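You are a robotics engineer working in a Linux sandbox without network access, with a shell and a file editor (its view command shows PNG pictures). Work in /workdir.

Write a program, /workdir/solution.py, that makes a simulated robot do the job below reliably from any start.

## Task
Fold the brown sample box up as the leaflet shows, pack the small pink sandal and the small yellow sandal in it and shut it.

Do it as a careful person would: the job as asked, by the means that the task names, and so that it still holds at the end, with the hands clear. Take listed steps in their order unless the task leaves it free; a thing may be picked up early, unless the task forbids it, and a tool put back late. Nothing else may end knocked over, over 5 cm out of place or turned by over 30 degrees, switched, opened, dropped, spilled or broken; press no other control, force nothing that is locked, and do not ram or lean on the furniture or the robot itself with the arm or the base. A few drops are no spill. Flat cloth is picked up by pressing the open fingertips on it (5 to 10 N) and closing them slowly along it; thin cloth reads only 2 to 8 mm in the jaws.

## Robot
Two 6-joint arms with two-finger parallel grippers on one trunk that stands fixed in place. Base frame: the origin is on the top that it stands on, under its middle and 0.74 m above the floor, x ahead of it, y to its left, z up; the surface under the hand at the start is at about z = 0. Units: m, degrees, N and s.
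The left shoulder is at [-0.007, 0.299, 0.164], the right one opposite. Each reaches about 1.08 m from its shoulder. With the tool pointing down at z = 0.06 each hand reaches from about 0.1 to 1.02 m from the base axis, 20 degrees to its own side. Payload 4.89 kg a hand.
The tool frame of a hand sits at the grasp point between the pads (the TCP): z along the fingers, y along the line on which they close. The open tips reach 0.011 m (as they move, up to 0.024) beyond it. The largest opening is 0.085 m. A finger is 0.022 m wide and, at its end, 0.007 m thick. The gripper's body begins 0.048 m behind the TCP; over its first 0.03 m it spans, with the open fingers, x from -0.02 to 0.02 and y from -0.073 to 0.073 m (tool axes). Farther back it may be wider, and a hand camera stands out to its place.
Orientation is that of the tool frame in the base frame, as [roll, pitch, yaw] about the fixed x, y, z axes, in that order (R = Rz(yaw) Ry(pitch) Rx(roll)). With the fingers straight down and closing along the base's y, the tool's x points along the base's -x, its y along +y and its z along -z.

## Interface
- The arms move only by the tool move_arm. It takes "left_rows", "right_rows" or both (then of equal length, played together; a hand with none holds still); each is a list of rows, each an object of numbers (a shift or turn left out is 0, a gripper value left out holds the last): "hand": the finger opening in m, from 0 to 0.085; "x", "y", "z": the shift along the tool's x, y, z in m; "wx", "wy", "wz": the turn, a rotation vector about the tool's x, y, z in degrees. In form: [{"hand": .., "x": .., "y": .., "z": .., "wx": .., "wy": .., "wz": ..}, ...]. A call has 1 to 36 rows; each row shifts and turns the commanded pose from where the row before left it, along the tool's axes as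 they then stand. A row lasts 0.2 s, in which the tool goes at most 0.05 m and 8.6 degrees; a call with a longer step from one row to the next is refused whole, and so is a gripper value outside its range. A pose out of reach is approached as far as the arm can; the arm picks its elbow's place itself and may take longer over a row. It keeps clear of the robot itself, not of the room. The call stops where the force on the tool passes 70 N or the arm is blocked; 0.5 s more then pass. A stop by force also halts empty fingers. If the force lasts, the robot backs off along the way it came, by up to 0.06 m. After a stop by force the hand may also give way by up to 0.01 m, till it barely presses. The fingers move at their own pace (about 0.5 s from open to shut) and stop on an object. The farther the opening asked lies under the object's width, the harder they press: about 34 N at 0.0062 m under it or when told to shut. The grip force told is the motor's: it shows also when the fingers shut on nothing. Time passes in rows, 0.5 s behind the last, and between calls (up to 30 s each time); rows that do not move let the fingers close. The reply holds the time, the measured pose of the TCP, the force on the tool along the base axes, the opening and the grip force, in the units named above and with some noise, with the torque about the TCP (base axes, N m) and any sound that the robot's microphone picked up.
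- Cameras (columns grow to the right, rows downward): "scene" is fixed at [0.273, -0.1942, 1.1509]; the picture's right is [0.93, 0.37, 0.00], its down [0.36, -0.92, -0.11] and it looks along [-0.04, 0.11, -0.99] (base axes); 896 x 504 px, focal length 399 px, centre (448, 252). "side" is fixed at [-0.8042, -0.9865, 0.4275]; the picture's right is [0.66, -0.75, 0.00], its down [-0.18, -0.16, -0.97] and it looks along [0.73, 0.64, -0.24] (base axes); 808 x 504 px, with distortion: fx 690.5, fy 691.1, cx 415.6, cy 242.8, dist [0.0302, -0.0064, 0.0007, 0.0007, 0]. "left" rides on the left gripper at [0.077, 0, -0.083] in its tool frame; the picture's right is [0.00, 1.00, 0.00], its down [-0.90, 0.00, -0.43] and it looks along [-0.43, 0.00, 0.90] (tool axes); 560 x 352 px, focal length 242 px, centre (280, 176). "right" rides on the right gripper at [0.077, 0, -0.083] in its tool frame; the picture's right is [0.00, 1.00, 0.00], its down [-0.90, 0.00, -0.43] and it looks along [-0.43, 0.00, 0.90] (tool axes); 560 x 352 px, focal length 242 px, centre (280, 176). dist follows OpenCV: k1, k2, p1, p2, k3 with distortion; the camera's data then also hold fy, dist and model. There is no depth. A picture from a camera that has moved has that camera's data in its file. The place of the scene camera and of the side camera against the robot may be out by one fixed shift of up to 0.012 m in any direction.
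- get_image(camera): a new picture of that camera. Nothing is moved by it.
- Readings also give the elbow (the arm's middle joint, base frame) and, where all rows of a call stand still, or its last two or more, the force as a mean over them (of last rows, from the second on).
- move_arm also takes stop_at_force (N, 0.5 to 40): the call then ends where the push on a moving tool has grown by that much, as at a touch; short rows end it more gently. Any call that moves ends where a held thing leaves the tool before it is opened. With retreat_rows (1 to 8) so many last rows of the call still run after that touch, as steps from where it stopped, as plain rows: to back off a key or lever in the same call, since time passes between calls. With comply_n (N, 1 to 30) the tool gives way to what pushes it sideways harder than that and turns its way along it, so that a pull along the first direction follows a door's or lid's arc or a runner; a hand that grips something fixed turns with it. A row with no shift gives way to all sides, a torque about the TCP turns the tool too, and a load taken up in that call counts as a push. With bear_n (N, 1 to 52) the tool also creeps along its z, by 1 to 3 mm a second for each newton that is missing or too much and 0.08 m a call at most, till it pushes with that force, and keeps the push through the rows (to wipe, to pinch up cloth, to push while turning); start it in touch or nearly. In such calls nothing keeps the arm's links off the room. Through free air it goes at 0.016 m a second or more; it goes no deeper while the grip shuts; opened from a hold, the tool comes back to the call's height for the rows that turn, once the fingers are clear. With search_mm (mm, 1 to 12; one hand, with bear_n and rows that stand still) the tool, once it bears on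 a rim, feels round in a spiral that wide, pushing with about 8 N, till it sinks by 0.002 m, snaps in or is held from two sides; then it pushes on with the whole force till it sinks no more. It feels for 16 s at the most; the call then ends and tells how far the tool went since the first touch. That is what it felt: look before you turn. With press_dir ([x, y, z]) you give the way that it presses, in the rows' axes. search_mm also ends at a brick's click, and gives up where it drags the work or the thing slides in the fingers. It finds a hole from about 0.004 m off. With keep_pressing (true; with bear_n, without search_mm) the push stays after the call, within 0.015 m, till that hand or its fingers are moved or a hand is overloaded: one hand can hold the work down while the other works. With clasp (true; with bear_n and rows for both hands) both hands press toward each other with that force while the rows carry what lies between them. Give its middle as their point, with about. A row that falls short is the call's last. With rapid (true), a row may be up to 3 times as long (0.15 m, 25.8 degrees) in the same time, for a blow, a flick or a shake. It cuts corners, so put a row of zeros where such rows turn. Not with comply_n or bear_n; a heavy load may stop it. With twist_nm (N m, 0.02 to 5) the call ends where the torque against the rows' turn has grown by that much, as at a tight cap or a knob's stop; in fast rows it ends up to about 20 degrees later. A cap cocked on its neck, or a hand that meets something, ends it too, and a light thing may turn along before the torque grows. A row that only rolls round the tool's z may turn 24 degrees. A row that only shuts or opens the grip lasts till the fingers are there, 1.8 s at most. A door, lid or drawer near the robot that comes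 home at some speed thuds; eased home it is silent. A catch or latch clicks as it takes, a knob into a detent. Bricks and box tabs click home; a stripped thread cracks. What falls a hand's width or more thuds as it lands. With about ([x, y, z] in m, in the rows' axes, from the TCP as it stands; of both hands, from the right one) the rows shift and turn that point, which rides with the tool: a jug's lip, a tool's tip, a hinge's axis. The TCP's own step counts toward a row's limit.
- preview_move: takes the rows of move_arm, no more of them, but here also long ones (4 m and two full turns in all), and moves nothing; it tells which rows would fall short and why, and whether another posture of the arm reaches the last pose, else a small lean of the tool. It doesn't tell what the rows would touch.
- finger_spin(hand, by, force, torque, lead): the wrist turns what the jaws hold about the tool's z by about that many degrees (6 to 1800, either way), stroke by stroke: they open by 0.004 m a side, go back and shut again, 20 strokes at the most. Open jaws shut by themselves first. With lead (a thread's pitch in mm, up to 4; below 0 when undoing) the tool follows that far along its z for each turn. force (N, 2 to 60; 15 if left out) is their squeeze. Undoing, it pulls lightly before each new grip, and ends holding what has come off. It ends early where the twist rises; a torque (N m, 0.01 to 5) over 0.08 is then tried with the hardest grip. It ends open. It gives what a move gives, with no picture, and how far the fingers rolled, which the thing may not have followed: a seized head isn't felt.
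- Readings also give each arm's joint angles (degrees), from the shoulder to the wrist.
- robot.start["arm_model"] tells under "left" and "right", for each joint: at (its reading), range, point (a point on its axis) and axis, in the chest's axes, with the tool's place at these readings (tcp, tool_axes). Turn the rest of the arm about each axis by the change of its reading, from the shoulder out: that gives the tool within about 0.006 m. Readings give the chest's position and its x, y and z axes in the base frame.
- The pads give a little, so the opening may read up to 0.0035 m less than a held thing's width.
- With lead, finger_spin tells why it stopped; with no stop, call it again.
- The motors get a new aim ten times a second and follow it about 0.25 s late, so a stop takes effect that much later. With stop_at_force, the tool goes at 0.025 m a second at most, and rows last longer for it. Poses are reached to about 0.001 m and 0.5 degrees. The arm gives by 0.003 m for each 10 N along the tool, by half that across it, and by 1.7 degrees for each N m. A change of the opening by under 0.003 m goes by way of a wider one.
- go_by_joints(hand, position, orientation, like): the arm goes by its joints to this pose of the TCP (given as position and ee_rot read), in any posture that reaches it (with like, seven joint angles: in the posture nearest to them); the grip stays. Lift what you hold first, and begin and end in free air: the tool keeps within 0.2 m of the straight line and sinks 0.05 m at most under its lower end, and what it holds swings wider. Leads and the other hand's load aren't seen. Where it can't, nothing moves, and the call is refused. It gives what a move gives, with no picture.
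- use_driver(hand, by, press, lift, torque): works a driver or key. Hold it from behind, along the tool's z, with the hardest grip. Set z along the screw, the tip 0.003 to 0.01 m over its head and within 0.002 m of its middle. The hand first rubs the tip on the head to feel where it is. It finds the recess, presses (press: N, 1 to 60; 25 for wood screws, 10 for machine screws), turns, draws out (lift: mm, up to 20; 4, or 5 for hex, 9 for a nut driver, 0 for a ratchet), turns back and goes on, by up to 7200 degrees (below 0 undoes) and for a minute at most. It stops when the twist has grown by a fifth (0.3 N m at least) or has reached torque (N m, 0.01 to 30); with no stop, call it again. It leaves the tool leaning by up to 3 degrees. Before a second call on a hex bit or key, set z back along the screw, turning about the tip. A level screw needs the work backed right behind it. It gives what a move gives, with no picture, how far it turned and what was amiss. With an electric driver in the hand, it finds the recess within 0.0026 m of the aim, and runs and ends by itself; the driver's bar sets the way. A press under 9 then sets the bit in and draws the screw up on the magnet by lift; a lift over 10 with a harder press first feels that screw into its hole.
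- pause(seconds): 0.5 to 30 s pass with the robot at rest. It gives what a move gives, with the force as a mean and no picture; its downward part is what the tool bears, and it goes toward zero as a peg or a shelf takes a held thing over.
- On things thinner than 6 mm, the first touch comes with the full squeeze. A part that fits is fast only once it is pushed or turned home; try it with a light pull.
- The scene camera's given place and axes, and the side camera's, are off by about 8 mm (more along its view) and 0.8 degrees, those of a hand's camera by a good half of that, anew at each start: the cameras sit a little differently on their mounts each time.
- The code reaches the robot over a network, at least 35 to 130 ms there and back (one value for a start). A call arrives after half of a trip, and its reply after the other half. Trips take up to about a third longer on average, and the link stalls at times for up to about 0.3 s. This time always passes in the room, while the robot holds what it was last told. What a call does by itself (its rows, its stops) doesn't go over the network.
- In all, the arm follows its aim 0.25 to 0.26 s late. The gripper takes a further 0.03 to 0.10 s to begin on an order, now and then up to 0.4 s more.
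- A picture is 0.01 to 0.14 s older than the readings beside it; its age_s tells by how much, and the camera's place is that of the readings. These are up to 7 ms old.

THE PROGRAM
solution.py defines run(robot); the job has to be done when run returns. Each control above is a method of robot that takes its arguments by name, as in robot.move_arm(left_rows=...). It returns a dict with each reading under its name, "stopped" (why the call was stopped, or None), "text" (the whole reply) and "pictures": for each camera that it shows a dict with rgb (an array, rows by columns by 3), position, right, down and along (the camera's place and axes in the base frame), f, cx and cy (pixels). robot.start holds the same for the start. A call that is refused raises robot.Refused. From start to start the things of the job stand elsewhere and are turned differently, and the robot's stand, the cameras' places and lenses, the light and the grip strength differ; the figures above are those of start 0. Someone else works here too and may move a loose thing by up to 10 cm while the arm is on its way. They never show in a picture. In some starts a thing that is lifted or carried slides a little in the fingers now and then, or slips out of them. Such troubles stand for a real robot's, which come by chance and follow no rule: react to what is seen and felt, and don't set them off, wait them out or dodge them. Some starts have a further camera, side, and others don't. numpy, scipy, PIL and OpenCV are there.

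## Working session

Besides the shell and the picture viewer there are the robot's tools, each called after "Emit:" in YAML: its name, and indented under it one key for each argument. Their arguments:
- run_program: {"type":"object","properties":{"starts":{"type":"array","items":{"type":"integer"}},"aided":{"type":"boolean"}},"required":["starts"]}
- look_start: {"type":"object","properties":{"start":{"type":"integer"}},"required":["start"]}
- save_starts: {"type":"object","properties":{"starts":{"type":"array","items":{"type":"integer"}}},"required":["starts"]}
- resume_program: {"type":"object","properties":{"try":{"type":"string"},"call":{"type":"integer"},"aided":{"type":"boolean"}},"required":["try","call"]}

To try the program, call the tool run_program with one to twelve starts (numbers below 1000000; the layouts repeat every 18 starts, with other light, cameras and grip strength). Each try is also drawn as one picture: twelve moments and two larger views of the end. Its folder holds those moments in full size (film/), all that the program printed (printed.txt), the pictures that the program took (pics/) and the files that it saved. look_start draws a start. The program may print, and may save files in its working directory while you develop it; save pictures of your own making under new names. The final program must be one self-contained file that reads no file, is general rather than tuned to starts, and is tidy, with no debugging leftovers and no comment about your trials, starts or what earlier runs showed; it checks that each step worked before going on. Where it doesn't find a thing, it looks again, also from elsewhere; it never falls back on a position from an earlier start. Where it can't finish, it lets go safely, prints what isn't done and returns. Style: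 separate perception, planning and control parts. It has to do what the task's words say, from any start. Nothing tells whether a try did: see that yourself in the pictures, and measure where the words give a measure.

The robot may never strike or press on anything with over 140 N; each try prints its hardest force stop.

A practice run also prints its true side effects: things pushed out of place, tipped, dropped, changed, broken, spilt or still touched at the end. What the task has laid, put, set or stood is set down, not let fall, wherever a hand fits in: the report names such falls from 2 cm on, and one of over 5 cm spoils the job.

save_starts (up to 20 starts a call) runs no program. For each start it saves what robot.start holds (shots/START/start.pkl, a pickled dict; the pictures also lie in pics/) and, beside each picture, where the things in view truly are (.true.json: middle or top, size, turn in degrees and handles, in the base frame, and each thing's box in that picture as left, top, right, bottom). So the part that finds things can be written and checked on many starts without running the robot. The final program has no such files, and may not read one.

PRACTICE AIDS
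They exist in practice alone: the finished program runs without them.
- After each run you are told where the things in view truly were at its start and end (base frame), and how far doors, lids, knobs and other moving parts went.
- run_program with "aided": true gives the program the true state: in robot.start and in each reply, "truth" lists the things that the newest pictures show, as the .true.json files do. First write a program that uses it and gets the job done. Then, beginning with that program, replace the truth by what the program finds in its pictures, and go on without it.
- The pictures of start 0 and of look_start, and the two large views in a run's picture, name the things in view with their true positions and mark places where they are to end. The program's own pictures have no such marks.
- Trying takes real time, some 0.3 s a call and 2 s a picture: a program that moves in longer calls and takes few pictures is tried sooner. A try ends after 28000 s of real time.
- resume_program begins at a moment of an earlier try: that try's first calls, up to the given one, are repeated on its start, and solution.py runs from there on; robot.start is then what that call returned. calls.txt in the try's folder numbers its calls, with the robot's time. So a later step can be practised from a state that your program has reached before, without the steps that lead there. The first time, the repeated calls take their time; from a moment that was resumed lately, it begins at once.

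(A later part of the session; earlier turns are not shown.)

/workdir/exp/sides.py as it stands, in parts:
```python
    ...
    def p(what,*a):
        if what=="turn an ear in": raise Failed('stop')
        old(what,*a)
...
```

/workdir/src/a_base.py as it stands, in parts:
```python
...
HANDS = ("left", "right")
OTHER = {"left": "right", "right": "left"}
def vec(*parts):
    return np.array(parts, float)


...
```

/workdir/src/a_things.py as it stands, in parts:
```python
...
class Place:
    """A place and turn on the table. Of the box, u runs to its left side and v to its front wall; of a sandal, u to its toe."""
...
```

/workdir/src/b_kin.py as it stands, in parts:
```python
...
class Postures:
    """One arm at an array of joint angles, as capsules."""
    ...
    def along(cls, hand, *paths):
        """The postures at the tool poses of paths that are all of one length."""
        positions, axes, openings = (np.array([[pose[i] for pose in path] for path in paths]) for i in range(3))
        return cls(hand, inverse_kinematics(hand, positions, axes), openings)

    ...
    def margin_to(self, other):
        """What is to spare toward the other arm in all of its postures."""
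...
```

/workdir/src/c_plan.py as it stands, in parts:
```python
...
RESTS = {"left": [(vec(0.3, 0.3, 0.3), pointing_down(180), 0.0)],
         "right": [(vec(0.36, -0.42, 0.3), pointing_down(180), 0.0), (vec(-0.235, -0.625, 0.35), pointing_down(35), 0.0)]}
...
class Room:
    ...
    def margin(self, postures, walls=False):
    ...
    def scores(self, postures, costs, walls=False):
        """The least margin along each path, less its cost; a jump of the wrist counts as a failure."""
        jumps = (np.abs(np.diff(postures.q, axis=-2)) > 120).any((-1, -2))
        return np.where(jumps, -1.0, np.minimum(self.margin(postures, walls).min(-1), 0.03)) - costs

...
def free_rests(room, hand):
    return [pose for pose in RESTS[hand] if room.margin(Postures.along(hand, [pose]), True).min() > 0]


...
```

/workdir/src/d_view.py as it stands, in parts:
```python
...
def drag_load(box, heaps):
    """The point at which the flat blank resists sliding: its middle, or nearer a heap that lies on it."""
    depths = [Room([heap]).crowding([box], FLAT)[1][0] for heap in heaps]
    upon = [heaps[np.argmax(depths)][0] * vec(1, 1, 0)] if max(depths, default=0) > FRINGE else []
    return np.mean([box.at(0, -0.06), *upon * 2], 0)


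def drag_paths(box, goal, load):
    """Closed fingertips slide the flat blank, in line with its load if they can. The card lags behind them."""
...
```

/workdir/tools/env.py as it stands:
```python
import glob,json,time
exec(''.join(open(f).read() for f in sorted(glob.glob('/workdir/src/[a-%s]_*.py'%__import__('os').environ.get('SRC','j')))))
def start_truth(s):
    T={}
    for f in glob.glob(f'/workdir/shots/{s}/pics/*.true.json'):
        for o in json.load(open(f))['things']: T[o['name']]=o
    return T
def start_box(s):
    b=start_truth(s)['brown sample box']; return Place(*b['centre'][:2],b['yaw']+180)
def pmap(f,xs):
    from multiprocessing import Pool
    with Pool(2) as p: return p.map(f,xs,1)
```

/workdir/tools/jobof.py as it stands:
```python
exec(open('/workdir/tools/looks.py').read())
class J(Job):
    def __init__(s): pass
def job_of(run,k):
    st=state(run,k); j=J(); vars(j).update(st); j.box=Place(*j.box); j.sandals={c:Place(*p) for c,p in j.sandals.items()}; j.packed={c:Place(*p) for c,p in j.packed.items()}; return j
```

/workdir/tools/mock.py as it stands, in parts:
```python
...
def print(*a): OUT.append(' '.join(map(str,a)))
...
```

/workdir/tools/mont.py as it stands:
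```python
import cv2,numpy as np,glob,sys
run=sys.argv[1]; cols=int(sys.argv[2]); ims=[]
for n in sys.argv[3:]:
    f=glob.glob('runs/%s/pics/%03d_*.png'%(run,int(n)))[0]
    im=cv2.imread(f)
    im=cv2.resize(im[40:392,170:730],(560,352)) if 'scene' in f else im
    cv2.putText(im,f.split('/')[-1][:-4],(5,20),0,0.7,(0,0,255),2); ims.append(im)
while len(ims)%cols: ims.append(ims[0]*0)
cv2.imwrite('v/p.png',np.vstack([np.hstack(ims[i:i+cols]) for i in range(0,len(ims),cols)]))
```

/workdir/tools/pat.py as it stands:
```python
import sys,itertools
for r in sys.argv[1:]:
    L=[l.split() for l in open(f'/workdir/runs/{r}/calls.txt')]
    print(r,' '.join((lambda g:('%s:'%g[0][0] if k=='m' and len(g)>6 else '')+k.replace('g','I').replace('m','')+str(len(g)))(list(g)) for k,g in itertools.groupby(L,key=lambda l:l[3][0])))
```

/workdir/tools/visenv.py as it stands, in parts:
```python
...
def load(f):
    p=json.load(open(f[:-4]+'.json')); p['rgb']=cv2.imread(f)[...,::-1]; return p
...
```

```bash
cd /workdir && sed -n '12,$p' runs/096_start60/log.txt | cut -c1-230; echo; sed -n '12,$p' runs/096_start67/log.txt | grep -v "^ #" | cut -c1-200 | head -14; cat src/i_ctrl.py
```

```text
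STEP pull the blank clear #23 t44 16:10:54 (141,-188,88.1) [-0.2 0.6 -0.1]
transfer 0.008 ('left', 'straps', 180, 0, 0, '(60,120,-180.0)') 0.0s
 #24 reach l 26 [ 267 -132  149] F [0 1 0] w66.5 [ 0 -1] 0   
sandal yellow (260,77,-1.5) [-2.0 1.0 -0.5] (0.015, 0)
 #26 move_sandal l 3 [ 269 -132   84] F [0 0 0] w66.5 [ 0 -1] 0   
 #27 move_sandal l 12 [ 269 -131   24] F [ 1  0 -1] w66.5 [ 0 -1] 0   
 #28 move_sandal l 4 [ 269 -130   24] F [0 0 0] w53.1 [ 0 -1] 0   
 #29 carry_sandal l 5 [ 269 -130  150] F [ 0  1 -1] w53.1 [ 0 -1] 0   
 #30 reach l 26 [304 114 149] F [ 0  0 -1] w53.1 [ 0 -1] 0   
 #31 carry_sandal l 5 [305 113  43] F [0 1 0] w53.1 [ 0 -1] 0   
 #32 carry_sandal l 3 [305 112  25] F [1 1 3] w53.1 [ 0 -1] 0   
 #33 move_sandal l 4 [305 112  25] F [ 0  1 -1] w60.6 [ 0 -1] 0   
 #34 move_sandal l 4 [304 115 148] F [ 0  0 -1] w60.6 [ 0 -1] 0   
sandal yellow (61,120,-180.0) [-2.0 1.0 0.0] (0.015, 0)
DRAG (141,-188,88.1) -> (91,-263,88.1) overlap [ 0.082 -0.   ]
 #36 reach l 25 [  51 -181  109] F [0 1 0] w0.0 [ 0 -1] 0   
FIT #39 t76 (141,-188,88.0) [-0.2 0.6 -0.2] 179 25 [0.3 0.5 0.1]   0.2s
 #40 pin l 2 [  49 -180   30] F [-1  0  1] w0.0 [ 0 -1] 0   
 #41 pin l 2 [  49 -180   27] F [ 2 -1  9] w0.0 [ 0 -1] 0  llw=2 
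 #42 pin l 1 [  49 -180   27] F [ 0  1 13] w0.0 [ 0 -1] 0  lf=1 
 #43 drag l 29 [  14 -158   27] F [0 0 3] w0.0 [-24  19] -1  lf=2 rlw=1 shirt=428,-20 SLOW53 stopped in row 11 (left hand): the force on the tool passed its limit at 70 N (the readings are from after the stop); the commanded pose 
 #44 drag l 5 [  88 -207  146] F [0 0 0] w0.0 [ 52 -29] -1   
FIT #47 t83 (121,-212,87.0) [0.1 1.1 1.2] 209 7 [0.4 0.5 0.1]   0.6s
STEP pull the blank clear #47 t83 16:12:26 (121,-212,87.0) [0.1 1.1 1.2]
DRAG (121,-212,87.0) -> (96,-262,87.0) overlap [ 0.048 -0.   ]
 #48 reach l 24 [  52 -178  107] F [1 0 0] w0.0 [ 0 -1] 0   
FIT #51 t89 (121,-212,87.0) [-0.1 0.5 1.2] 177 1 [0.4 0.5 0.1]   0.3s
 #52 pin l 2 [  49 -180   32] F [ 0  0 -1] w0.0 [ 0 -1] 0   
 #53 pin l 2 [  50 -180   27] F [1 0 4] w0.0 [ 0 -1] 0   
 #54 pin l 1 [  50 -180   26] F [ 4  3 15] w0.0 [ 0 -1] 0   
 #55 drag l 19 [ -25 -149   27] F [ 6 -2 13] w0.0 [-60  23] 0  lf=1 shirt=416,-42 SLOW48
 #56 drag l 5 [  25 -172  141] F [0 0 0] w0.0 [-8  1] 0  shirt=416,-40 
FIT #59 t98 (95,-270,87.2) [0.2 -0.2 3.9] 183 2 [0.5 0.4 0.1]   0.2s
STEP fold the left side up #59 t98 16:13:32 (95,-270,87.2) [0.2 -0.2 3.9]
pair -0.001 ('left', 15, 79) 0.6s
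pair -0.005 None 0.6s
pair -0.005 None 0.6s
pair 0.013 ('left', 15, 79) 0.4s
DRAG (95,-270,87.2) -> (95,-245,87.2) overlap [-0.     0.009]
 #60 reach l 5 [ 50 -39 106] F [-1  0  0] w0.0 [0 0] 0   
FIT #63 t103 (94,-270,87.2) [0.1 0.7 -0.0] 136 14 [1.  0.4 0.2]   0.3s
 #64 pin l 2 [ 49 -40  31] F [0 0 0] w0.0 [ 0 -1] 0   
 #65 pin l 2 [ 50 -40  27] F [-1  2  7] w0.0 [ 0 -1] 0   
 #66 pin l 1 [ 50 -40  27] F [ 0  1 14] w0.0 [ 0 -1] 0   
 #67 drag l 10 [ 84 -39  27] F [-6  0 14] w0.0 [25  1] -1   
 #68 drag l 5 [ 62 -39 141] F [0 0 0] w0.0 [0 0] -1   
FIT #71 t110 (96,-245,85.8) [-0.0 -1.2 2.2] 172 26 [0.3 0.4 0.1]   0.3s
pair 0.012 ('left', 15, 79) 0.5s
 #72 reach l 4 [172 -71 115] F [0 0 0] w0.0 [0 1] 0   
 #73 reach r 36 [ -17 -127  100] F [1 0 0] w0.1 [0 1] 0   
 #74 reach r 2 [ -12 -118   97] F [0 0 0] w0.1 [0 1] 0   
FIT #77 t122 (95,-245,85.5) [0.3 -0.3 -0.5] 118 52 [0.7 0.5 0.3] UNSOUND  5.0s
 #78 reach r 20 [  1  19 326] F [ 0 -1  0] w0.1 [0 1] 0   
FIT #80 t132 (94,-245,86.0) [-0.1 1.3 -0.1] 244 50 [0.6 0.3 0.1] UNSOUND  6.6s
 #81 reach r 13 [-17   0 326] F [-1  0  0] w0.1 [0 1] 0   
FIT #83 t142 (94,-245,85.9) [-0.4 1.4 -0.1] 356 10 [0.7 0.4 0.1]   0.3s
 #84 reach r 9 [ -12 -122   97] F [0 0 0] w0.1 [ 0 -1] 0   
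 #85 pin r 2 [-18 -73  35] F [ 0 -1  0] w0.1 [ 0 -1] 0   
 #86 pin r 3 [-17 -72  27] F [ 0  5 23] w0.1 [ 0 -1] 0   
 #87 pin r 2 [-17 -73  27] F [-1  5 44] w0.1 [ 0 -1] 0   
 #88 prise_edge l 5 [175 -68  31] F [ 1 -1  0] w0.0 [ 0 -1] 0   
 #89 prise_edge l 3 [171 -71  24] F [5 3 8] w0.0 [ 0 -1] 0   
 #90 prise_edge l 2 [164 -71  24] F [ 9 -1 13] w0.0 [ 0 -1] 0   
 #91 prise_edge l 1 [164 -71  24] F [12  0 13] w0.0 [ 0 -1] 0   
 #92 prise_edge l 10 [129 -71  75] F [12 -1 17] w0.0 [ 0 -1] 0  ls=65 
 #93 raise_panel l 6 [175 -71  29] F [-0.1 -0.2  0. ] w0.0 [ 0 -1] 0  ls=30 
 #94 raise_panel l 14 [120 -71  63] F [ 2.7 -0.1 -1.5] w0.0 [ 0 -1] 0  ls=86 
 #95 fold_over l 20 [ 70 -59  38] F [20 -2 28] w0.0 [-1 -1] 0  lbe=-79 lfe=-79 ls=162 
 #96 fold_over l 13 [153 -72 118] F [ 0  0 -1] w0.0 [-1 -1] 0  lbe=-39 lfe=-39 ls=86 
 #97 unpin r 4 [ -14 -109  100] F [0 0 0] w0.1 [ 0 -1] 0   
FIT #100 t169 (93,-246,85.7) [-1.0 1.9 -0.3] 158 42 [0.9 0.4 0.2] UNSOUND ls=87/86 lfe=-39/-39 lbe=-39/-39 6.1s
 #101 reach r 19 [ -4  20 328] F [ 0  0 -1] w0.1 [ 0 -1] 0   
FIT #103 t180 (94,-246,85.9) [-0.8 0.5 -0.1] 279 45 [0.7 0.3 0.1]  ls=86/86 lfe=-38/-39 lbe=-38/-39 2.9s
STEP fold the right side up #103 t180 16:15:06 (94,-246,85.9) [-0.8 0.5 -0.1]
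pair 0.009 ('right', 12, 220) 0.5s
 #104 reach l 25 [ 560 -164  297] F [0 0 1] w0.0 [1 0] 0   
 #105 reach r 7 [117 -30 112] F [0 0 0] w70.4 [1 0] 0   
FIT #108 t192 (94,-246,86.1) [-1.3 0.8 0.1] 126 9 [0.8 0.3 0.2]  ls=86/86 lfe=-38/-39 lbe=-38/-39 0.3s
 #109 carry r 2 [119 -31  50] F [ 0 -2  0] w70.4 [ 1 -1] 0   
 #110 carry r 5 [102 -31  51] F [1 0 1] w3.1 [ 1 -1] 0  ls=90 
 #111 carry r 10 [104 -30  50] F [ 0  0 -1] w3.1 [2 0] 0  lbe=-36 shirt=424,-96 SLOW19
 #112 carry r 6 [119 -30 120] F [0 0 0] w70.1 [2 0] 0  ls=87 
pair 0.009 ('right', 12, 220) 0.6s
 #113 reach r 25 [-171   70  115] F [0 0 0] w0.0 [2 0] 0   
 #114 reach l 11 [93 86 98] F [ 0 -1  0] w0.0 [2 0] 0   
FIT #117 t209 (201,-133,28.1) [-0.3 1.3 -15.7] 311 15 [0.3 0.4 0.1]  ls=88/87 lfe=-39/-39 lbe=-38/-36 0.3s
 #118 pin l 2 [51 73 36] F [-1  0  0] w0.0 [ 1 -1] 0   
 #119 pin l 3 [51 74 27] F [-2  4 18] w0.0 [ 1 -1] 0   
 #120 pin l 2 [51 74 27] F [-6  9 41] w0.0 [ 1 -1] 0   
 #121 prise_edge r 5 [-175   68   29] F [0 1 0] w0.0 [ 1 -1] 0   
 #122 prise_edge r 3 [-171   72   24] F [-2 -4  7] w0.0 [ 1 -1] 0   
 #123 prise_edge r 2 [-163   72   24] F [-4  0  8] w0.0 [ 1 -1] 0   
 #124 prise_edge r 1 [-162   72   24] F [-14  -1  11] w0.0 [ 1 -1] 0   
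 #125 prise_edge r 10 [-128   71   75] F [-12  -6  16] w0.0 [ 2 -2] 0  lbe=-35 rs=64 
 #126 raise_panel r 6 [-174   71   30] F [ 0.5 -0.5 -0.4] w0.0 [ 2 -2] 0  rs=28 
 #127 raise_panel r 14 [-118   73   64] F [-3.6  0.1  1.9] w0.0 [ 2 -2] 0  rs=85 
 #128 fold_over r 20 [-59  58  39] F [-22   1  30] w0.0 [ 5 -4] 1  lbe=-34 rbe=-79 rfe=-79 rs=162 
 #129 fold_over r 13 [-152   74  119] F [-1  0  0] w0.0 [ 5 -4] 1  rbe=-39 rfe=-39 rs=86 
 #130 unpin l 4 [87 86 98] F [-1  0  0] w0.0 [ 2 -2] 1   
FIT #133 t234 (203,-133,28.6) [0.0 0.9 -14.9] 324 13 [0.3 0.4 0.1]  ls=86/87 lfe=-40/-39 lbe=-38/-34 rs=86/86 rfe=-40/-39 rbe=-39/-39 0.9s
EXC Failed('stop') [('run', 2033), ('main', 2046), ('work', 1934), ('p', 2039)]
END #133 t234 16:16:27 lbe=-34 lf=1 lfe=-39 llw=2 ls=87 rbe=-39 rfe=-39 rlw=1 rs=86 shirt=424,-96

STEP pull the blank clear #23 t44 16:10:56 (231,-194,0.7) [0.1 0.6 -0.0]
transfer 0.003 ('right', 'straps', 180, 17, 0, '(225,140,-180.0)') 0.1s
sandal yellow (131,51,0.0) [-2.0 1.0 0.0] (0.015, 0)
sandal yellow (225,140,-178.5) [-1.0 0.0 1.5] (0.015, 0)
DRAG (231,-194,0.7) -> (181,-244,0.7) overlap [ 0.057 -0.   ]
PRINT Trouble with the step 'pull the blank clear': no room to slide the blank
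FIT #40 t79 (231,-195,0.7) [0.1 0.1 -0.0] 254 0 [0.3 0.5 0.1]   0.3s
STEP pull the blank clear #40 t79 16:11:21 (231,-195,0.7) [0.1 0.1 -0.0]
DRAG (231,-195,0.7) -> (181,-245,0.7) overlap [ 0.057 -0.   ]
PRINT Trouble with the step 'pull the blank clear': no room to slide the blank
FIT #43 t79 (231,-195,0.7) [0.1 0.2 -0.0] 254 0 [0.3 0.5 0.1]   0.3s
STEP pull the blank clear #43 t79 16:11:22 (231,-195,0.7) [0.1 0.2 -0.0]
DRAG (231,-195,0.7) -> (181,-245,0.7) overlap [ 0.057 -0.   ]
PRINT Trouble with the step 'pull the blank clear': no room to slide the blank

# ----------------------------------------------------------------------------------------------
# Control: the arms
# ----------------------------------------------------------------------------------------------

OUT_OF_REACH = "out of reach"


class Arms:
    """Moves the hands along tool poses (position, axes, opening) and keeps track of their aims."""

    def __init__(self, robot):
        self.robot, self.reading = robot, robot.start
        self.aim = {hand: (*self.pose(hand), min(0.085, max(0.0, self.width(hand)))) for hand in HANDS}

    def pose(self, hand):
        return (vec(*self.reading[hand + "_position"]),
                Rotation.from_euler("xyz", self.reading[hand + "_ee_rot"], degrees=True).as_matrix())

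    def force(self, hand):
        return vec(*self.reading[hand + "_contact_force"])

    def width(self, hand):
        return self.reading[hand + "_gripper_width"]

    def astray(self, hand, way):
        slack = 0.006 + 0.0005 * np.linalg.norm(self.force(hand)) + 0.02 * way
        return np.linalg.norm(self.pose(hand)[0] - self.aim[hand][0]) > slack

    @staticmethod
    def between(start, path, step, swing):
        """The path cut into rows."""
        rows = []
        for pose in path:
            twist = Rotation.from_matrix(start[1].T @ pose[1]).as_rotvec()
            count = max(1, math.ceil(np.linalg.norm(pose[0] - start[0]) / step - 1e-9),
                        math.ceil(math.degrees(np.linalg.norm(twist)) / swing - 1e-9))
            rows += [(start[0] + (pose[0] - start[0]) * i / count,
                      start[1] @ Rotation.from_rotvec(twist * i / count).as_matrix(), pose[2])
                     for i in range(1, count + 1)]
            start = pose
        return rows

    def send(self, hand, poses, **options):
        rows, (position, axes, opening) = [], self.aim[hand]
        for pose in poses:
            change = (*(axes.T @ (pose[0] - position)), *Rotation.from_matrix(axes.T @ pose[1]).as_rotvec(degrees=True))
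            rows.append(dict(zip(("x", "y", "z", "wx", "wy", "wz"), map(float, change))))
            if abs(pose[2] - opening) > 1e-6:
                rows[-1]["hand"] = float(pose[2])
            position, axes, opening = pose
        self.reading = self.robot.move_arm(**{hand + "_rows": rows}, **options)
        way = np.linalg.norm(poses[-1][0] - self.aim[hand][0])
        self.aim[hand] = poses[-1]
        stopped, done = self.reading["stopped"], len(poses)
        if stopped:
            self.aim[OTHER[hand]] = (*self.pose(OTHER[hand]), self.aim[OTHER[hand]][2])
            row = re.search(r"row (\d+)", stopped)
            done = min(done, int(row.group(1))) if row else done
        elif OUT_OF_REACH in self.reading["text"]:
            stopped = OUT_OF_REACH
        if stopped or self.astray(hand, way):
            self.aim[hand] = (*self.pose(hand), poses[done - 1][2])
            stopped = stopped or "fell short"
        return stopped, done

    def move(self, hand, *path, step=0.04, swing=7.5, settle=0, **options):
        """Follows the path; returns why it ended early, or None. A card's edge that leaves the pads is no stop."""
        rows, hold = self.between(self.aim[hand], path, step, swing), self.aim[OTHER[hand]]
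        rows += [rows[-1]] * settle
        for _ in range(len(rows) // 36 + 12):
            stopped, done = self.send(hand, rows[:36], **options)
            if stopped and "held thing" not in stopped:
                return stopped
            if stopped:
                self.send(OTHER[hand], [hold])
            rows = self.between(self.aim[hand], rows[done - 1:], step, swing) if stopped else rows[done:]
            if not rows:
                return None
        return "stopped again and again"

    def must(self, hand, *path, **options):
        stopped = self.move(hand, *path, **options)
        if stopped:
            raise Failed(f"the {hand} hand was stopped ({stopped})")

    def push(self, hand, direction, force, shifts):
        """Pushes that way with a steady force while the hand makes the shifts."""
        position, axes, opening = self.aim[hand]
        self.send(hand, [(position + shift, axes, opening) for shift in shifts],
                  bear_n=force, press_dir=[float(part) for part in direction @ axes])
        position, axes = self.pose(hand)
        self.aim[hand] = (position + 0.0004 * force * direction * (not self.reading["stopped"]), axes, opening)

    def settle(self, hand, pose):
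        """Goes to a pose in free air and takes the place it reads there as its aim."""
        self.must(hand, pose, settle=2)
        self.aim[hand] = (*self.pose(hand), pose[2])

    def grip(self, hand, opening, settle=2):
        self.move(hand, (*self.aim[hand][:2], opening), settle=settle)
        return self.width(hand)

    def reach(self, room, goals, load=0.0):
        """Brings the hands through free air to their goals."""
        legs = plan_legs(room, self.aim, {**self.aim, **goals}, load)
        if legs is None:
            raise Failed("no free path for the hands")
        for hand, path in legs:
            self.must(hand, *path, step=0.048, swing=8.3, settle=1)
            self.aim[hand] = (*self.pose(hand), path[-1][2])

    def stands(self, room, hands=HANDS):
        """For each of the hands, where the other one may stand meanwhile."""
        return {hand: [self.aim[OTHER[hand]], *free_rests(room, OTHER[hand])] for hand in hands}

    def bear_down(self, hand, pose, force):
        depth = force / 4500
        for _ in range(4):
            self.must(hand, raised(pose, -depth), step=0.005)
            if self.force(hand)[2] > force - 4:
                return
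            depth += (force - self.force(hand)[2]) / 2800
        raise Failed("the card isn't felt under the fingertips")

    def pin(self, hand, pose, force):
        self.must(hand, backed(raised(pose, 0.004), 0.04), raised(pose, 0.004))
        self.bear_down(hand, pose, force)

    def unpin(self, hand, pose):
        self.must(hand, raised(pose, 0.002), raised(pose, 0.012), backed(raised(pose, 0.012), HOVER - 0.012))

    def let_go(self):
        """Lets go of the card and takes the hands up."""
        for hand in sorted(HANDS, key=lambda hand: -self.pose(hand)[0][2]):
            low = self.aim[hand] = (*self.pose(hand), self.aim[hand][2])
            if low[0][2] > 0.13 and self.width(hand) < low[2] + 0.0015:
                continue
            rise = [raised(low, 0.01), raised(low, max(0.03, 0.15 - low[0][2]))]
            if self.width(hand) < 0.0012:
                self.move(hand, *rise)
                continue
            for opening in (np.clip(self.width(hand) + 0.008, 0.055, 0.085), 0.085):
                self.move(hand, (*low[:2], self.aim[hand][2]), step=0.02)
                self.grip(hand, opening, 3)
                self.move(hand, *[opened(pose, opening) for pose in rise], step=0.02)
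                if opening == 0.085 or self.grip(hand, 0.0, 3) < 0.0012:
                    break
```

```bash
cd /workdir && for f in runs/0[6-9]*/log.txt; do n=$(grep -c "STEP pull" $f); s=$(basename $(dirname $f)); st=${s#*start}; a=$(grep -o "shirt=[0-9,-]*" $f | uniq | tr '\n' ' ' | sed 's/shirt=//g' | cut -c1-150); [ -n "$a" ] && echo "$s L$((st%18)) pulls=$n drags=$(grep -c 'drag . 5 ' $f) $a"; done | sort -k2,2V | awk 'NF>5'; grep -l "passed its limit" runs/0[6-9]*/log.txt; grep -h "passed its limit" runs/0[7-9]*/log.txt | cut -c1-150; python tools/pat.py 089_start58
```

```text
069_start24 L6 pulls=3 drags=0 430,-20 428,-34 428,-32 428,-36 428,-34 
072_start24 L6 pulls=1 drags=1 430,-20 430,-28 
087_start42 L6 pulls=1 drags=2 430,-20 420,-32 422,-32 
096_start60 L6 pulls=2 drags=3 430,-20 428,-20 416,-42 416,-40 424,-96 
069_start13 L13 pulls=3 drags=0 430,-20 428,-20 
086_start31 L13 pulls=1 drags=1 430,-20 428,-20 430,-20 428,-20 
087_start49 L13 pulls=1 drags=1 430,-20 428,-20 
runs/063_start6/log.txt
runs/065_start0/log.txt
runs/068_start24/log.txt
runs/068_start30/log.txt
runs/070_start30/log.txt
runs/072_start30/log.txt
runs/075_start26/log.txt
runs/076_start29/log.txt
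runs/096_start60/log.txt
 #153 main l 3 [-57 -59  76] F [0 1 1] w2.8 [ 47 -10] -7 34 bw=32 lbe=92 lfe=87 lid=2 rbe=142 rs=55  stopped in row 3 (left hand): the force on the to
EXC Failed('the left hand was stopped (stopped in row 3 (left hand): the force on the tool passed its limit at 70 N (the readings are from after the s
 #325 move_sandal l 5 [202 260  59] F [1 0 1] w72.2 [ 0 -1] -1    stopped in row 5 (left hand): the force on the tool passed its limit at 70 N (the re
PRINT Trouble with the step 'pack the pink sandal': the left hand was stopped (stopped in row 5 (left hand): the force on the tool passed its limit at
 #337 move_sandal l 6 [204 260  59] F [-1 -1  0] w71.9 [1 2] 0    stopped in row 6 (left hand): the force on the tool passed its limit at 70 N (the re
PRINT Trouble with the step 'pack the pink sandal': the left hand was stopped (stopped in row 6 (left hand): the force on the tool passed its limit at
 #349 move_sandal l 6 [205 261  59] F [-2  2  4] w72.9 [2 1] 0    stopped in row 6 (left hand): the force on the tool passed its limit at 70 N (the re
PRINT Trouble with the step 'pack the pink sandal': the left hand was stopped (stopped in row 6 (left hand): the force on the tool passed its limit at
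 #40 move_sandal l 4 [ 57 253  36] F [0 0 1] w9.6 [0 0] 0    stopped in row 1 (left hand): the force on the tool passed its limit at 70 N (the reading
 #247 roll_front l 2 [-16  76  84] F [1 2 4] w31.1 [ 2 -1] 1  fw=65 iw=105 lfe=93 ls=90 rfe=95 rs=90 wt=12  stopped in row 2 (left hand): the force on
EXC Failed('the left hand was stopped (stopped in row 2 (left hand): the force on the tool passed its limit at 72 N (the readings are from after the s
 #43 drag l 29 [  14 -158   27] F [0 0 3] w0.0 [-24  19] -1  lf=2 rlw=1 shirt=428,-20 SLOW53 stopped in row 11 (left hand): the force on the tool pass
089_start58 I3 2 I1 1 I1 1 I2 3 I1 1 I1 1 I2 1 I2 1 I1 26:9 I1 2 I3 41:15 I3 2 I3 6 I3 73:13 I3 2 I3 94:10 I3 2 I3 6 I3 121:9 I3 3 I3 139:10 I3 1 I3 5 I3 164:10 I3 1 I3 6 I3 190:10 I3 2 I3 208:26 I3 2 I3 6 I3 251:15 I3 2 I3 274:16 I3 1 I3 6 I3 306:14 I3 1 I3 6 I3 336:9 I6 2 I1 354:9 I7 1 I1 372:9 I4 1 I1 387:9 I4 2 I3 405:14 p1 I3
```

```bash
cd /workdir && python -c "
import cv2,numpy as np,glob,json
ims=[]
for s in range(18):
    im=cv2.imread(glob.glob('shots/%d/pics/*scene.png'%s)[0]); c=json.load(open(glob.glob('shots/%d/pics/*scene.json'%s)[0]))
    xs=np.linspace(0.65,-0.1,300); ys=np.linspace(0.3,-0.6,360)
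    P=np.stack([*np.meshgrid(xs,ys,indexing='ij'),np.zeros((300,360))],-1)-np.array(c['position'])
    z=P@np.array(c['along']); u=c['f']*(P@np.array(c['right']))/z+c['cx']; v=c['f']*(P@np.array(c['down']))/z+c['cy']
    o=cv2.remap(im,u.astype('f'),v.astype('f'),1); cv2.putText(o,str(s),(5,20),0,0.7,(0,0,255),2); ims.append(o)
ims+= [ims[0]*0]*2
cv2.imwrite('v/a.png',np.vstack([np.hstack(ims[i:i+5]) for i in range(0,20,5)]))
"
```

```text
(no output)
```

View /workdir/v/a.png

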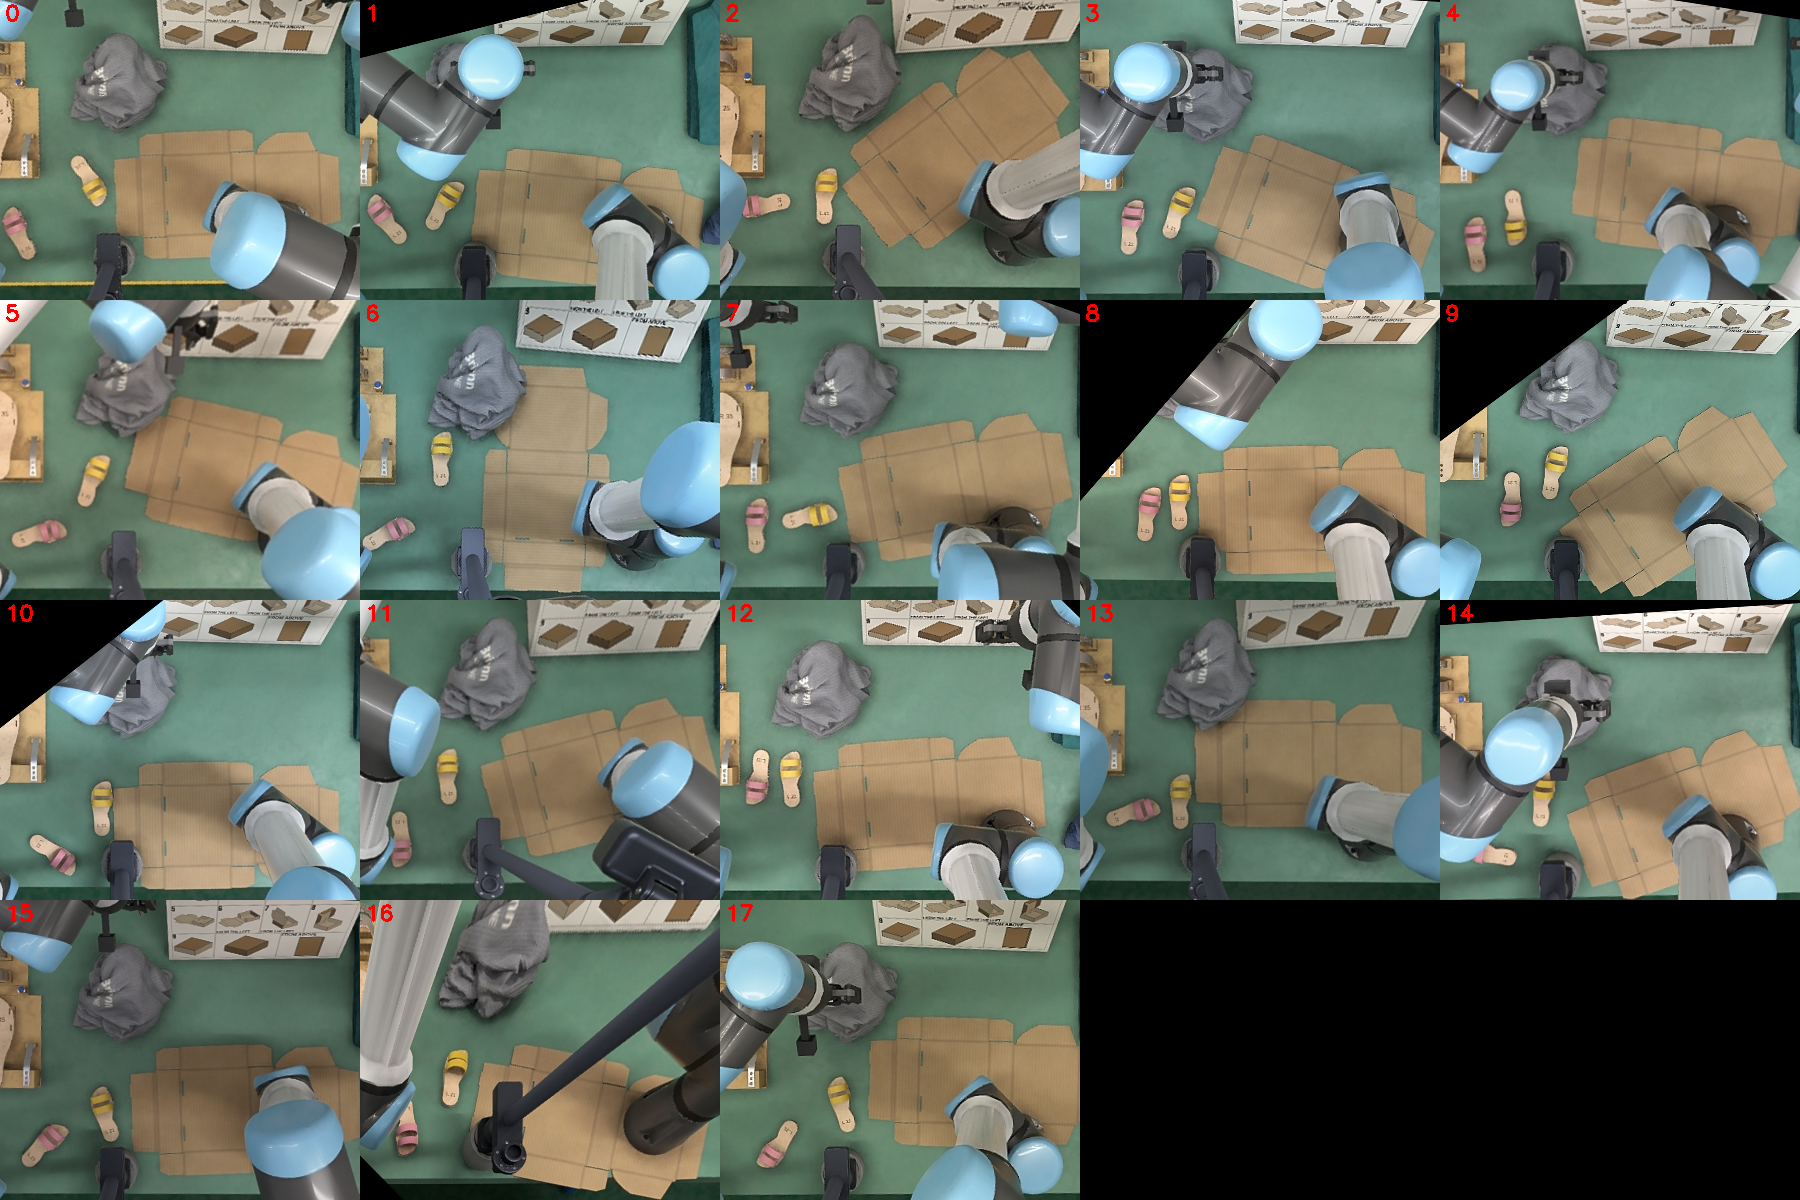

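```bash
cd /workdir && cat tools/looks.py; cat > /tmp/d67.py <<'E'
exec(open('/workdir/tools/jobof.py').read())
j=job_of('096_start67',40)
print(j.box.origin,j.box.angle,[(c,p.origin) for c,p in j.sandals.items()])
print(np.round([[*h[0],h[1][2],h[2]] for h in j.heaps],3))
print({h:(a[0].round(3),a[2]) for h,a in j.aim.items()})
goal=Place(0.181,-0.245,0.7)
opts=list(drag_paths(j.box,goal,drag_load(j.box,j.heaps)))
room=j.room()
print(drag_load(j.box,j.heaps))
for h in HANDS:
    P=Postures.along(h,*[p for _,p in opts]); c=vec(*[c for c,_ in opts])
    s=room.scores(P,c); print(h,np.sort(s)[::-1][:10].round(3), np.sort(s+c)[::-1][:10].round(3), len(free_rests(room,OTHER[h])))
    for o in [j.aim[OTHER[h]],*RESTS[OTHER[h]]]:
        ap=P.margin_to(Postures.along(OTHER[h],[o])).min(-1)
        print('  ',o[0].round(2),room.margin(Postures.along(OTHER[h],[o]),True).min().round(3),np.sort(np.minimum(s,ap+0.01-c))[::-1][:5].round(3))
E
python /tmp/d67.py; ls runs/096_start60/pics | grep png | tr '\n' ' '
```

```text
exec(open('/workdir/tools/visenv.py').read())
import base64
SHORT={'front':'fw','top':'wt','inner':'iw','back':'bw','lid':'lid','flap':'lf'}
for _s,_n in ((1,'l'),(-1,'r')): SHORT.update({('side',_s):_n+'s',('wing',_s):_n+'lw',('ear',_s,1):_n+'fe',('ear',_s,-1):_n+'be'})
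LONG={v:k for k,v in SHORT.items()}
def state(run,k=-1):
    L=[json.loads(l) for l in open(f'/workdir/runs/{run}/aims.txt')]; return pickle.loads(base64.b64decode(L[k][1]))
def looks(run):
    d=f'/workdir/runs/{run}'; fs=[f for f in sorted(glob.glob(d+'/pics/*.png')) if '/000_' not in f]
    ns=[int(l.split()[0]) for l in open(d+'/calls.txt') if 'get_image' in l]; pic=dict(zip(ns,fs)); M=state(run)['mounts']
    for l in open(d+'/log.txt'):
        if l.startswith('FIT'):
            n=int(l.split()[1][1:]); x,y,a=map(float,re.search(r'\((.*?)\)',l)[1].split(','))
            est,tru=dict(FLAT),dict(FLAT)
            for k,e,t in re.findall(r'(\w+)=(-?\d+)(?:/(-?\d+))?',l): est[LONG[k]]=float(e); tru[LONG[k]]=float(t or e)
            f=[pic[i] for i in range(n-2,n+1) if i in pic]
            yield n,f,Place(x/1000,y/1000,a),est,tru,M
000_left.png 000_right.png 000_scene.png 000_side.png 001_scene.png 002_left.png 003_right.png 007_right.png 009_right.png 012_right.png 013_scene.png 019_left.png 021_left.png 024_left.png 025_scene.png 027_left.png 028_scene.png 031_left.png 044_left.png 047_scene.png 048_left.png 049_right.png 056_scene.png 057_left.png 058_right.png 061_scene.png 062_left.png 063_right.png 070_scene.png 071_left.png 072_right.png 074_scene.png 075_left.png 076_right.png 083_scene.png 084_left.png 085_right.png 090_scene.png 091_left.png 092_right.png 095_right.png 096_scene.png 099_right.png 100_scene.png 118_scene.png 119_left.png 120_right.png 123_right.png 124_scene.png 128_scene.png 129_left.png 130_right.png 138_scene.png 139_left.png 140_right.png 156_scene.png 157_left.png 158_right.png Traceback (most recent call last):
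  File "/tmp/d67.py", line 2, in <module>
    j=job_of('096_start67',40)
  File "<string>", line 5, in job_of
  File "<string>", line 7, in state
IndexError: list index out of range
```

```bash
cd /workdir && cat tools/visenv.py; sed -i 's/,40)/,-1)/' /tmp/d67.py; python /tmp/d67.py; python tools/mont.py 096_start60 3 48 57 71 70 84 83 91 92 95 99 96 123
```

```text
import os; os.environ['OPENBLAS_NUM_THREADS']='1'
exec(open('/workdir/tools/env.py').read())
import pickle,sys
np.set_printoptions(suppress=True,linewidth=200,precision=2)
def load(f):
    p=json.load(open(f[:-4]+'.json')); p['rgb']=cv2.imread(f)[...,::-1]; return p
def views_of(fs,M):
    pics=[load(f) for f in fs]; return [View(f.split('_')[-1][:-4],p,M) for f,p in zip(fs,pics)],pics
def draw(fit,pics,out,cols=3,sc=1.0):
    ims=[]
    for v,p in zip(fit.views,pics):
        im=cv2.resize(np.ascontiguousarray(p['rgb'][...,::-1]),None,fx=2,fy=2,interpolation=cv2.INTER_CUBIC)
        pa,sp,px,n=outline(v,fit.frames(fit.state))
        if len(px):
            o=card_edges(v,px,n,3)
            for q,e in zip(px,o): cv2.circle(im,tuple(np.rint(q*2+0.5).astype(int)),2,(255,0,0) if np.isnan(e) else (255,255,255) if abs(e)<0.7 else (0,0,255),-1)
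            if v.camera==0:
                c=np.clip(px.mean(0)*2-(560,352),0,(1792-1120,1008-704)).astype(int); im=im[c[1]:c[1]+704,c[0]:c[0]+1120]
        ims.append(cv2.resize(im[:704,:1120],None,fx=sc/2,fy=sc/2,interpolation=cv2.INTER_AREA))
    while len(ims)%cols: ims.append(0*ims[0])
    cv2.imwrite(out,np.vstack([np.hstack(ims[i:i+cols]) for i in range(0,len(ims),cols)]))
def start_sandal(s,c):
    t=start_truth(s).get('small %s sandal'%c); return t and Place(*t['centre'][:2],t['yaw'])
def err(a,b): return None if a is None or b is None else (np.append((a.origin-b.origin)[:2]*1000,wrap(a.angle-b.angle))).round(1)
[ 0.23 -0.19  0.  ] 0.7362274536571363 [('pink', array([0.11, 0.17, 0.  ])), ('yellow', array([0.22, 0.14, 0.  ]))]
[[ 0.37  0.37 -0.03 -0.03  0.17]
 [ 0.32  0.3   0.    0.03  0.12]
 [ 0.62 -0.2   0.    0.04  0.11]
 [ 0.62 -0.3   0.    0.04  0.1 ]
 [ 0.62 -0.27  0.    0.04  0.1 ]
 [ 0.62 -0.24  0.    0.04  0.1 ]
 [ 0.43 -0.01  0.    0.05  0.1 ]
 [ 0.62 -0.39  0.    0.06  0.1 ]
 [ 0.62 -0.34  0.    0.06  0.1 ]
 [ 0.62 -0.42  0.    0.06  0.1 ]
 [ 0.49  0.37  0.    0.05  0.09]
 [ 0.47 -0.01  0.    0.05  0.09]
 [ 0.54  0.37  0.    0.04  0.07]
 [ 0.17 -0.72  0.    0.04  0.07]
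 [ 0.57  0.37  0.    0.04  0.07]
 [ 0.6   0.37  0.    0.04  0.07]
 [ 0.39  0.05  0.    0.03  0.06]
 [ 0.24  0.23  0.    0.03  0.04]
 [ 0.5   0.27  0.    0.03  0.04]
 [ 0.55 -0.14  0.    0.03  0.04]
 [ 0.54  0.    0.    0.02  0.04]
 [ 0.45 -0.72  0.    0.01  0.03]
 [ 0.45 -0.7   0.    0.01  0.02]
 [ 0.47 -0.1   0.    0.01  0.02]
 [ 0.31 -0.68  0.    0.01  0.01]
 [ 0.32 -0.66  0.    0.01  0.01]
 [ 0.36 -0.7   0.    0.01  0.01]
 [ 0.39 -0.61  0.    0.01  0.01]
 [ 0.39 -0.59  0.    0.01  0.01]
 [ 0.41 -0.61  0.    0.01  0.01]
 [ 0.49  0.22  0.    0.01  0.01]]
{'left': (array([0.3, 0.3, 0.3]), 0.0), 'right': (array([0.2 , 0.14, 0.15]), np.float64(0.0608))}
[ 0.36 -0.09  0.  ]
left [0.03 0.03 0.03 0.03 0.03 0.03 0.03 0.03 0.03 0.03] [0.03 0.03 0.03 0.03 0.03 0.03 0.03 0.03 0.03 0.03] 1
   [0.2  0.14 0.15] 0.043 [-0.08 -0.08 -0.08 -0.08 -0.08]
   [ 0.36 -0.42  0.3 ] 0.061 [-0.03 -0.03 -0.03 -0.03 -0.03]
   [-0.24 -0.62  0.35] -0.0 [0.03 0.03 0.03 0.03 0.03]
right [-0.01 -0.01 -0.01 -0.01 -0.01 -0.01 -0.01 -0.01 -0.03 -0.03] [-0.01 -0.01 -0.01 -0.01 -0.01 -0.01 -0.01 -0.01 -0.03 -0.03] 1
   [0.3 0.3 0.3] 0.061 [-0.01 -0.01 -0.01 -0.01 -0.01]
   [0.3 0.3 0.3] 0.061 [-0.01 -0.01 -0.01 -0.01 -0.01]
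```

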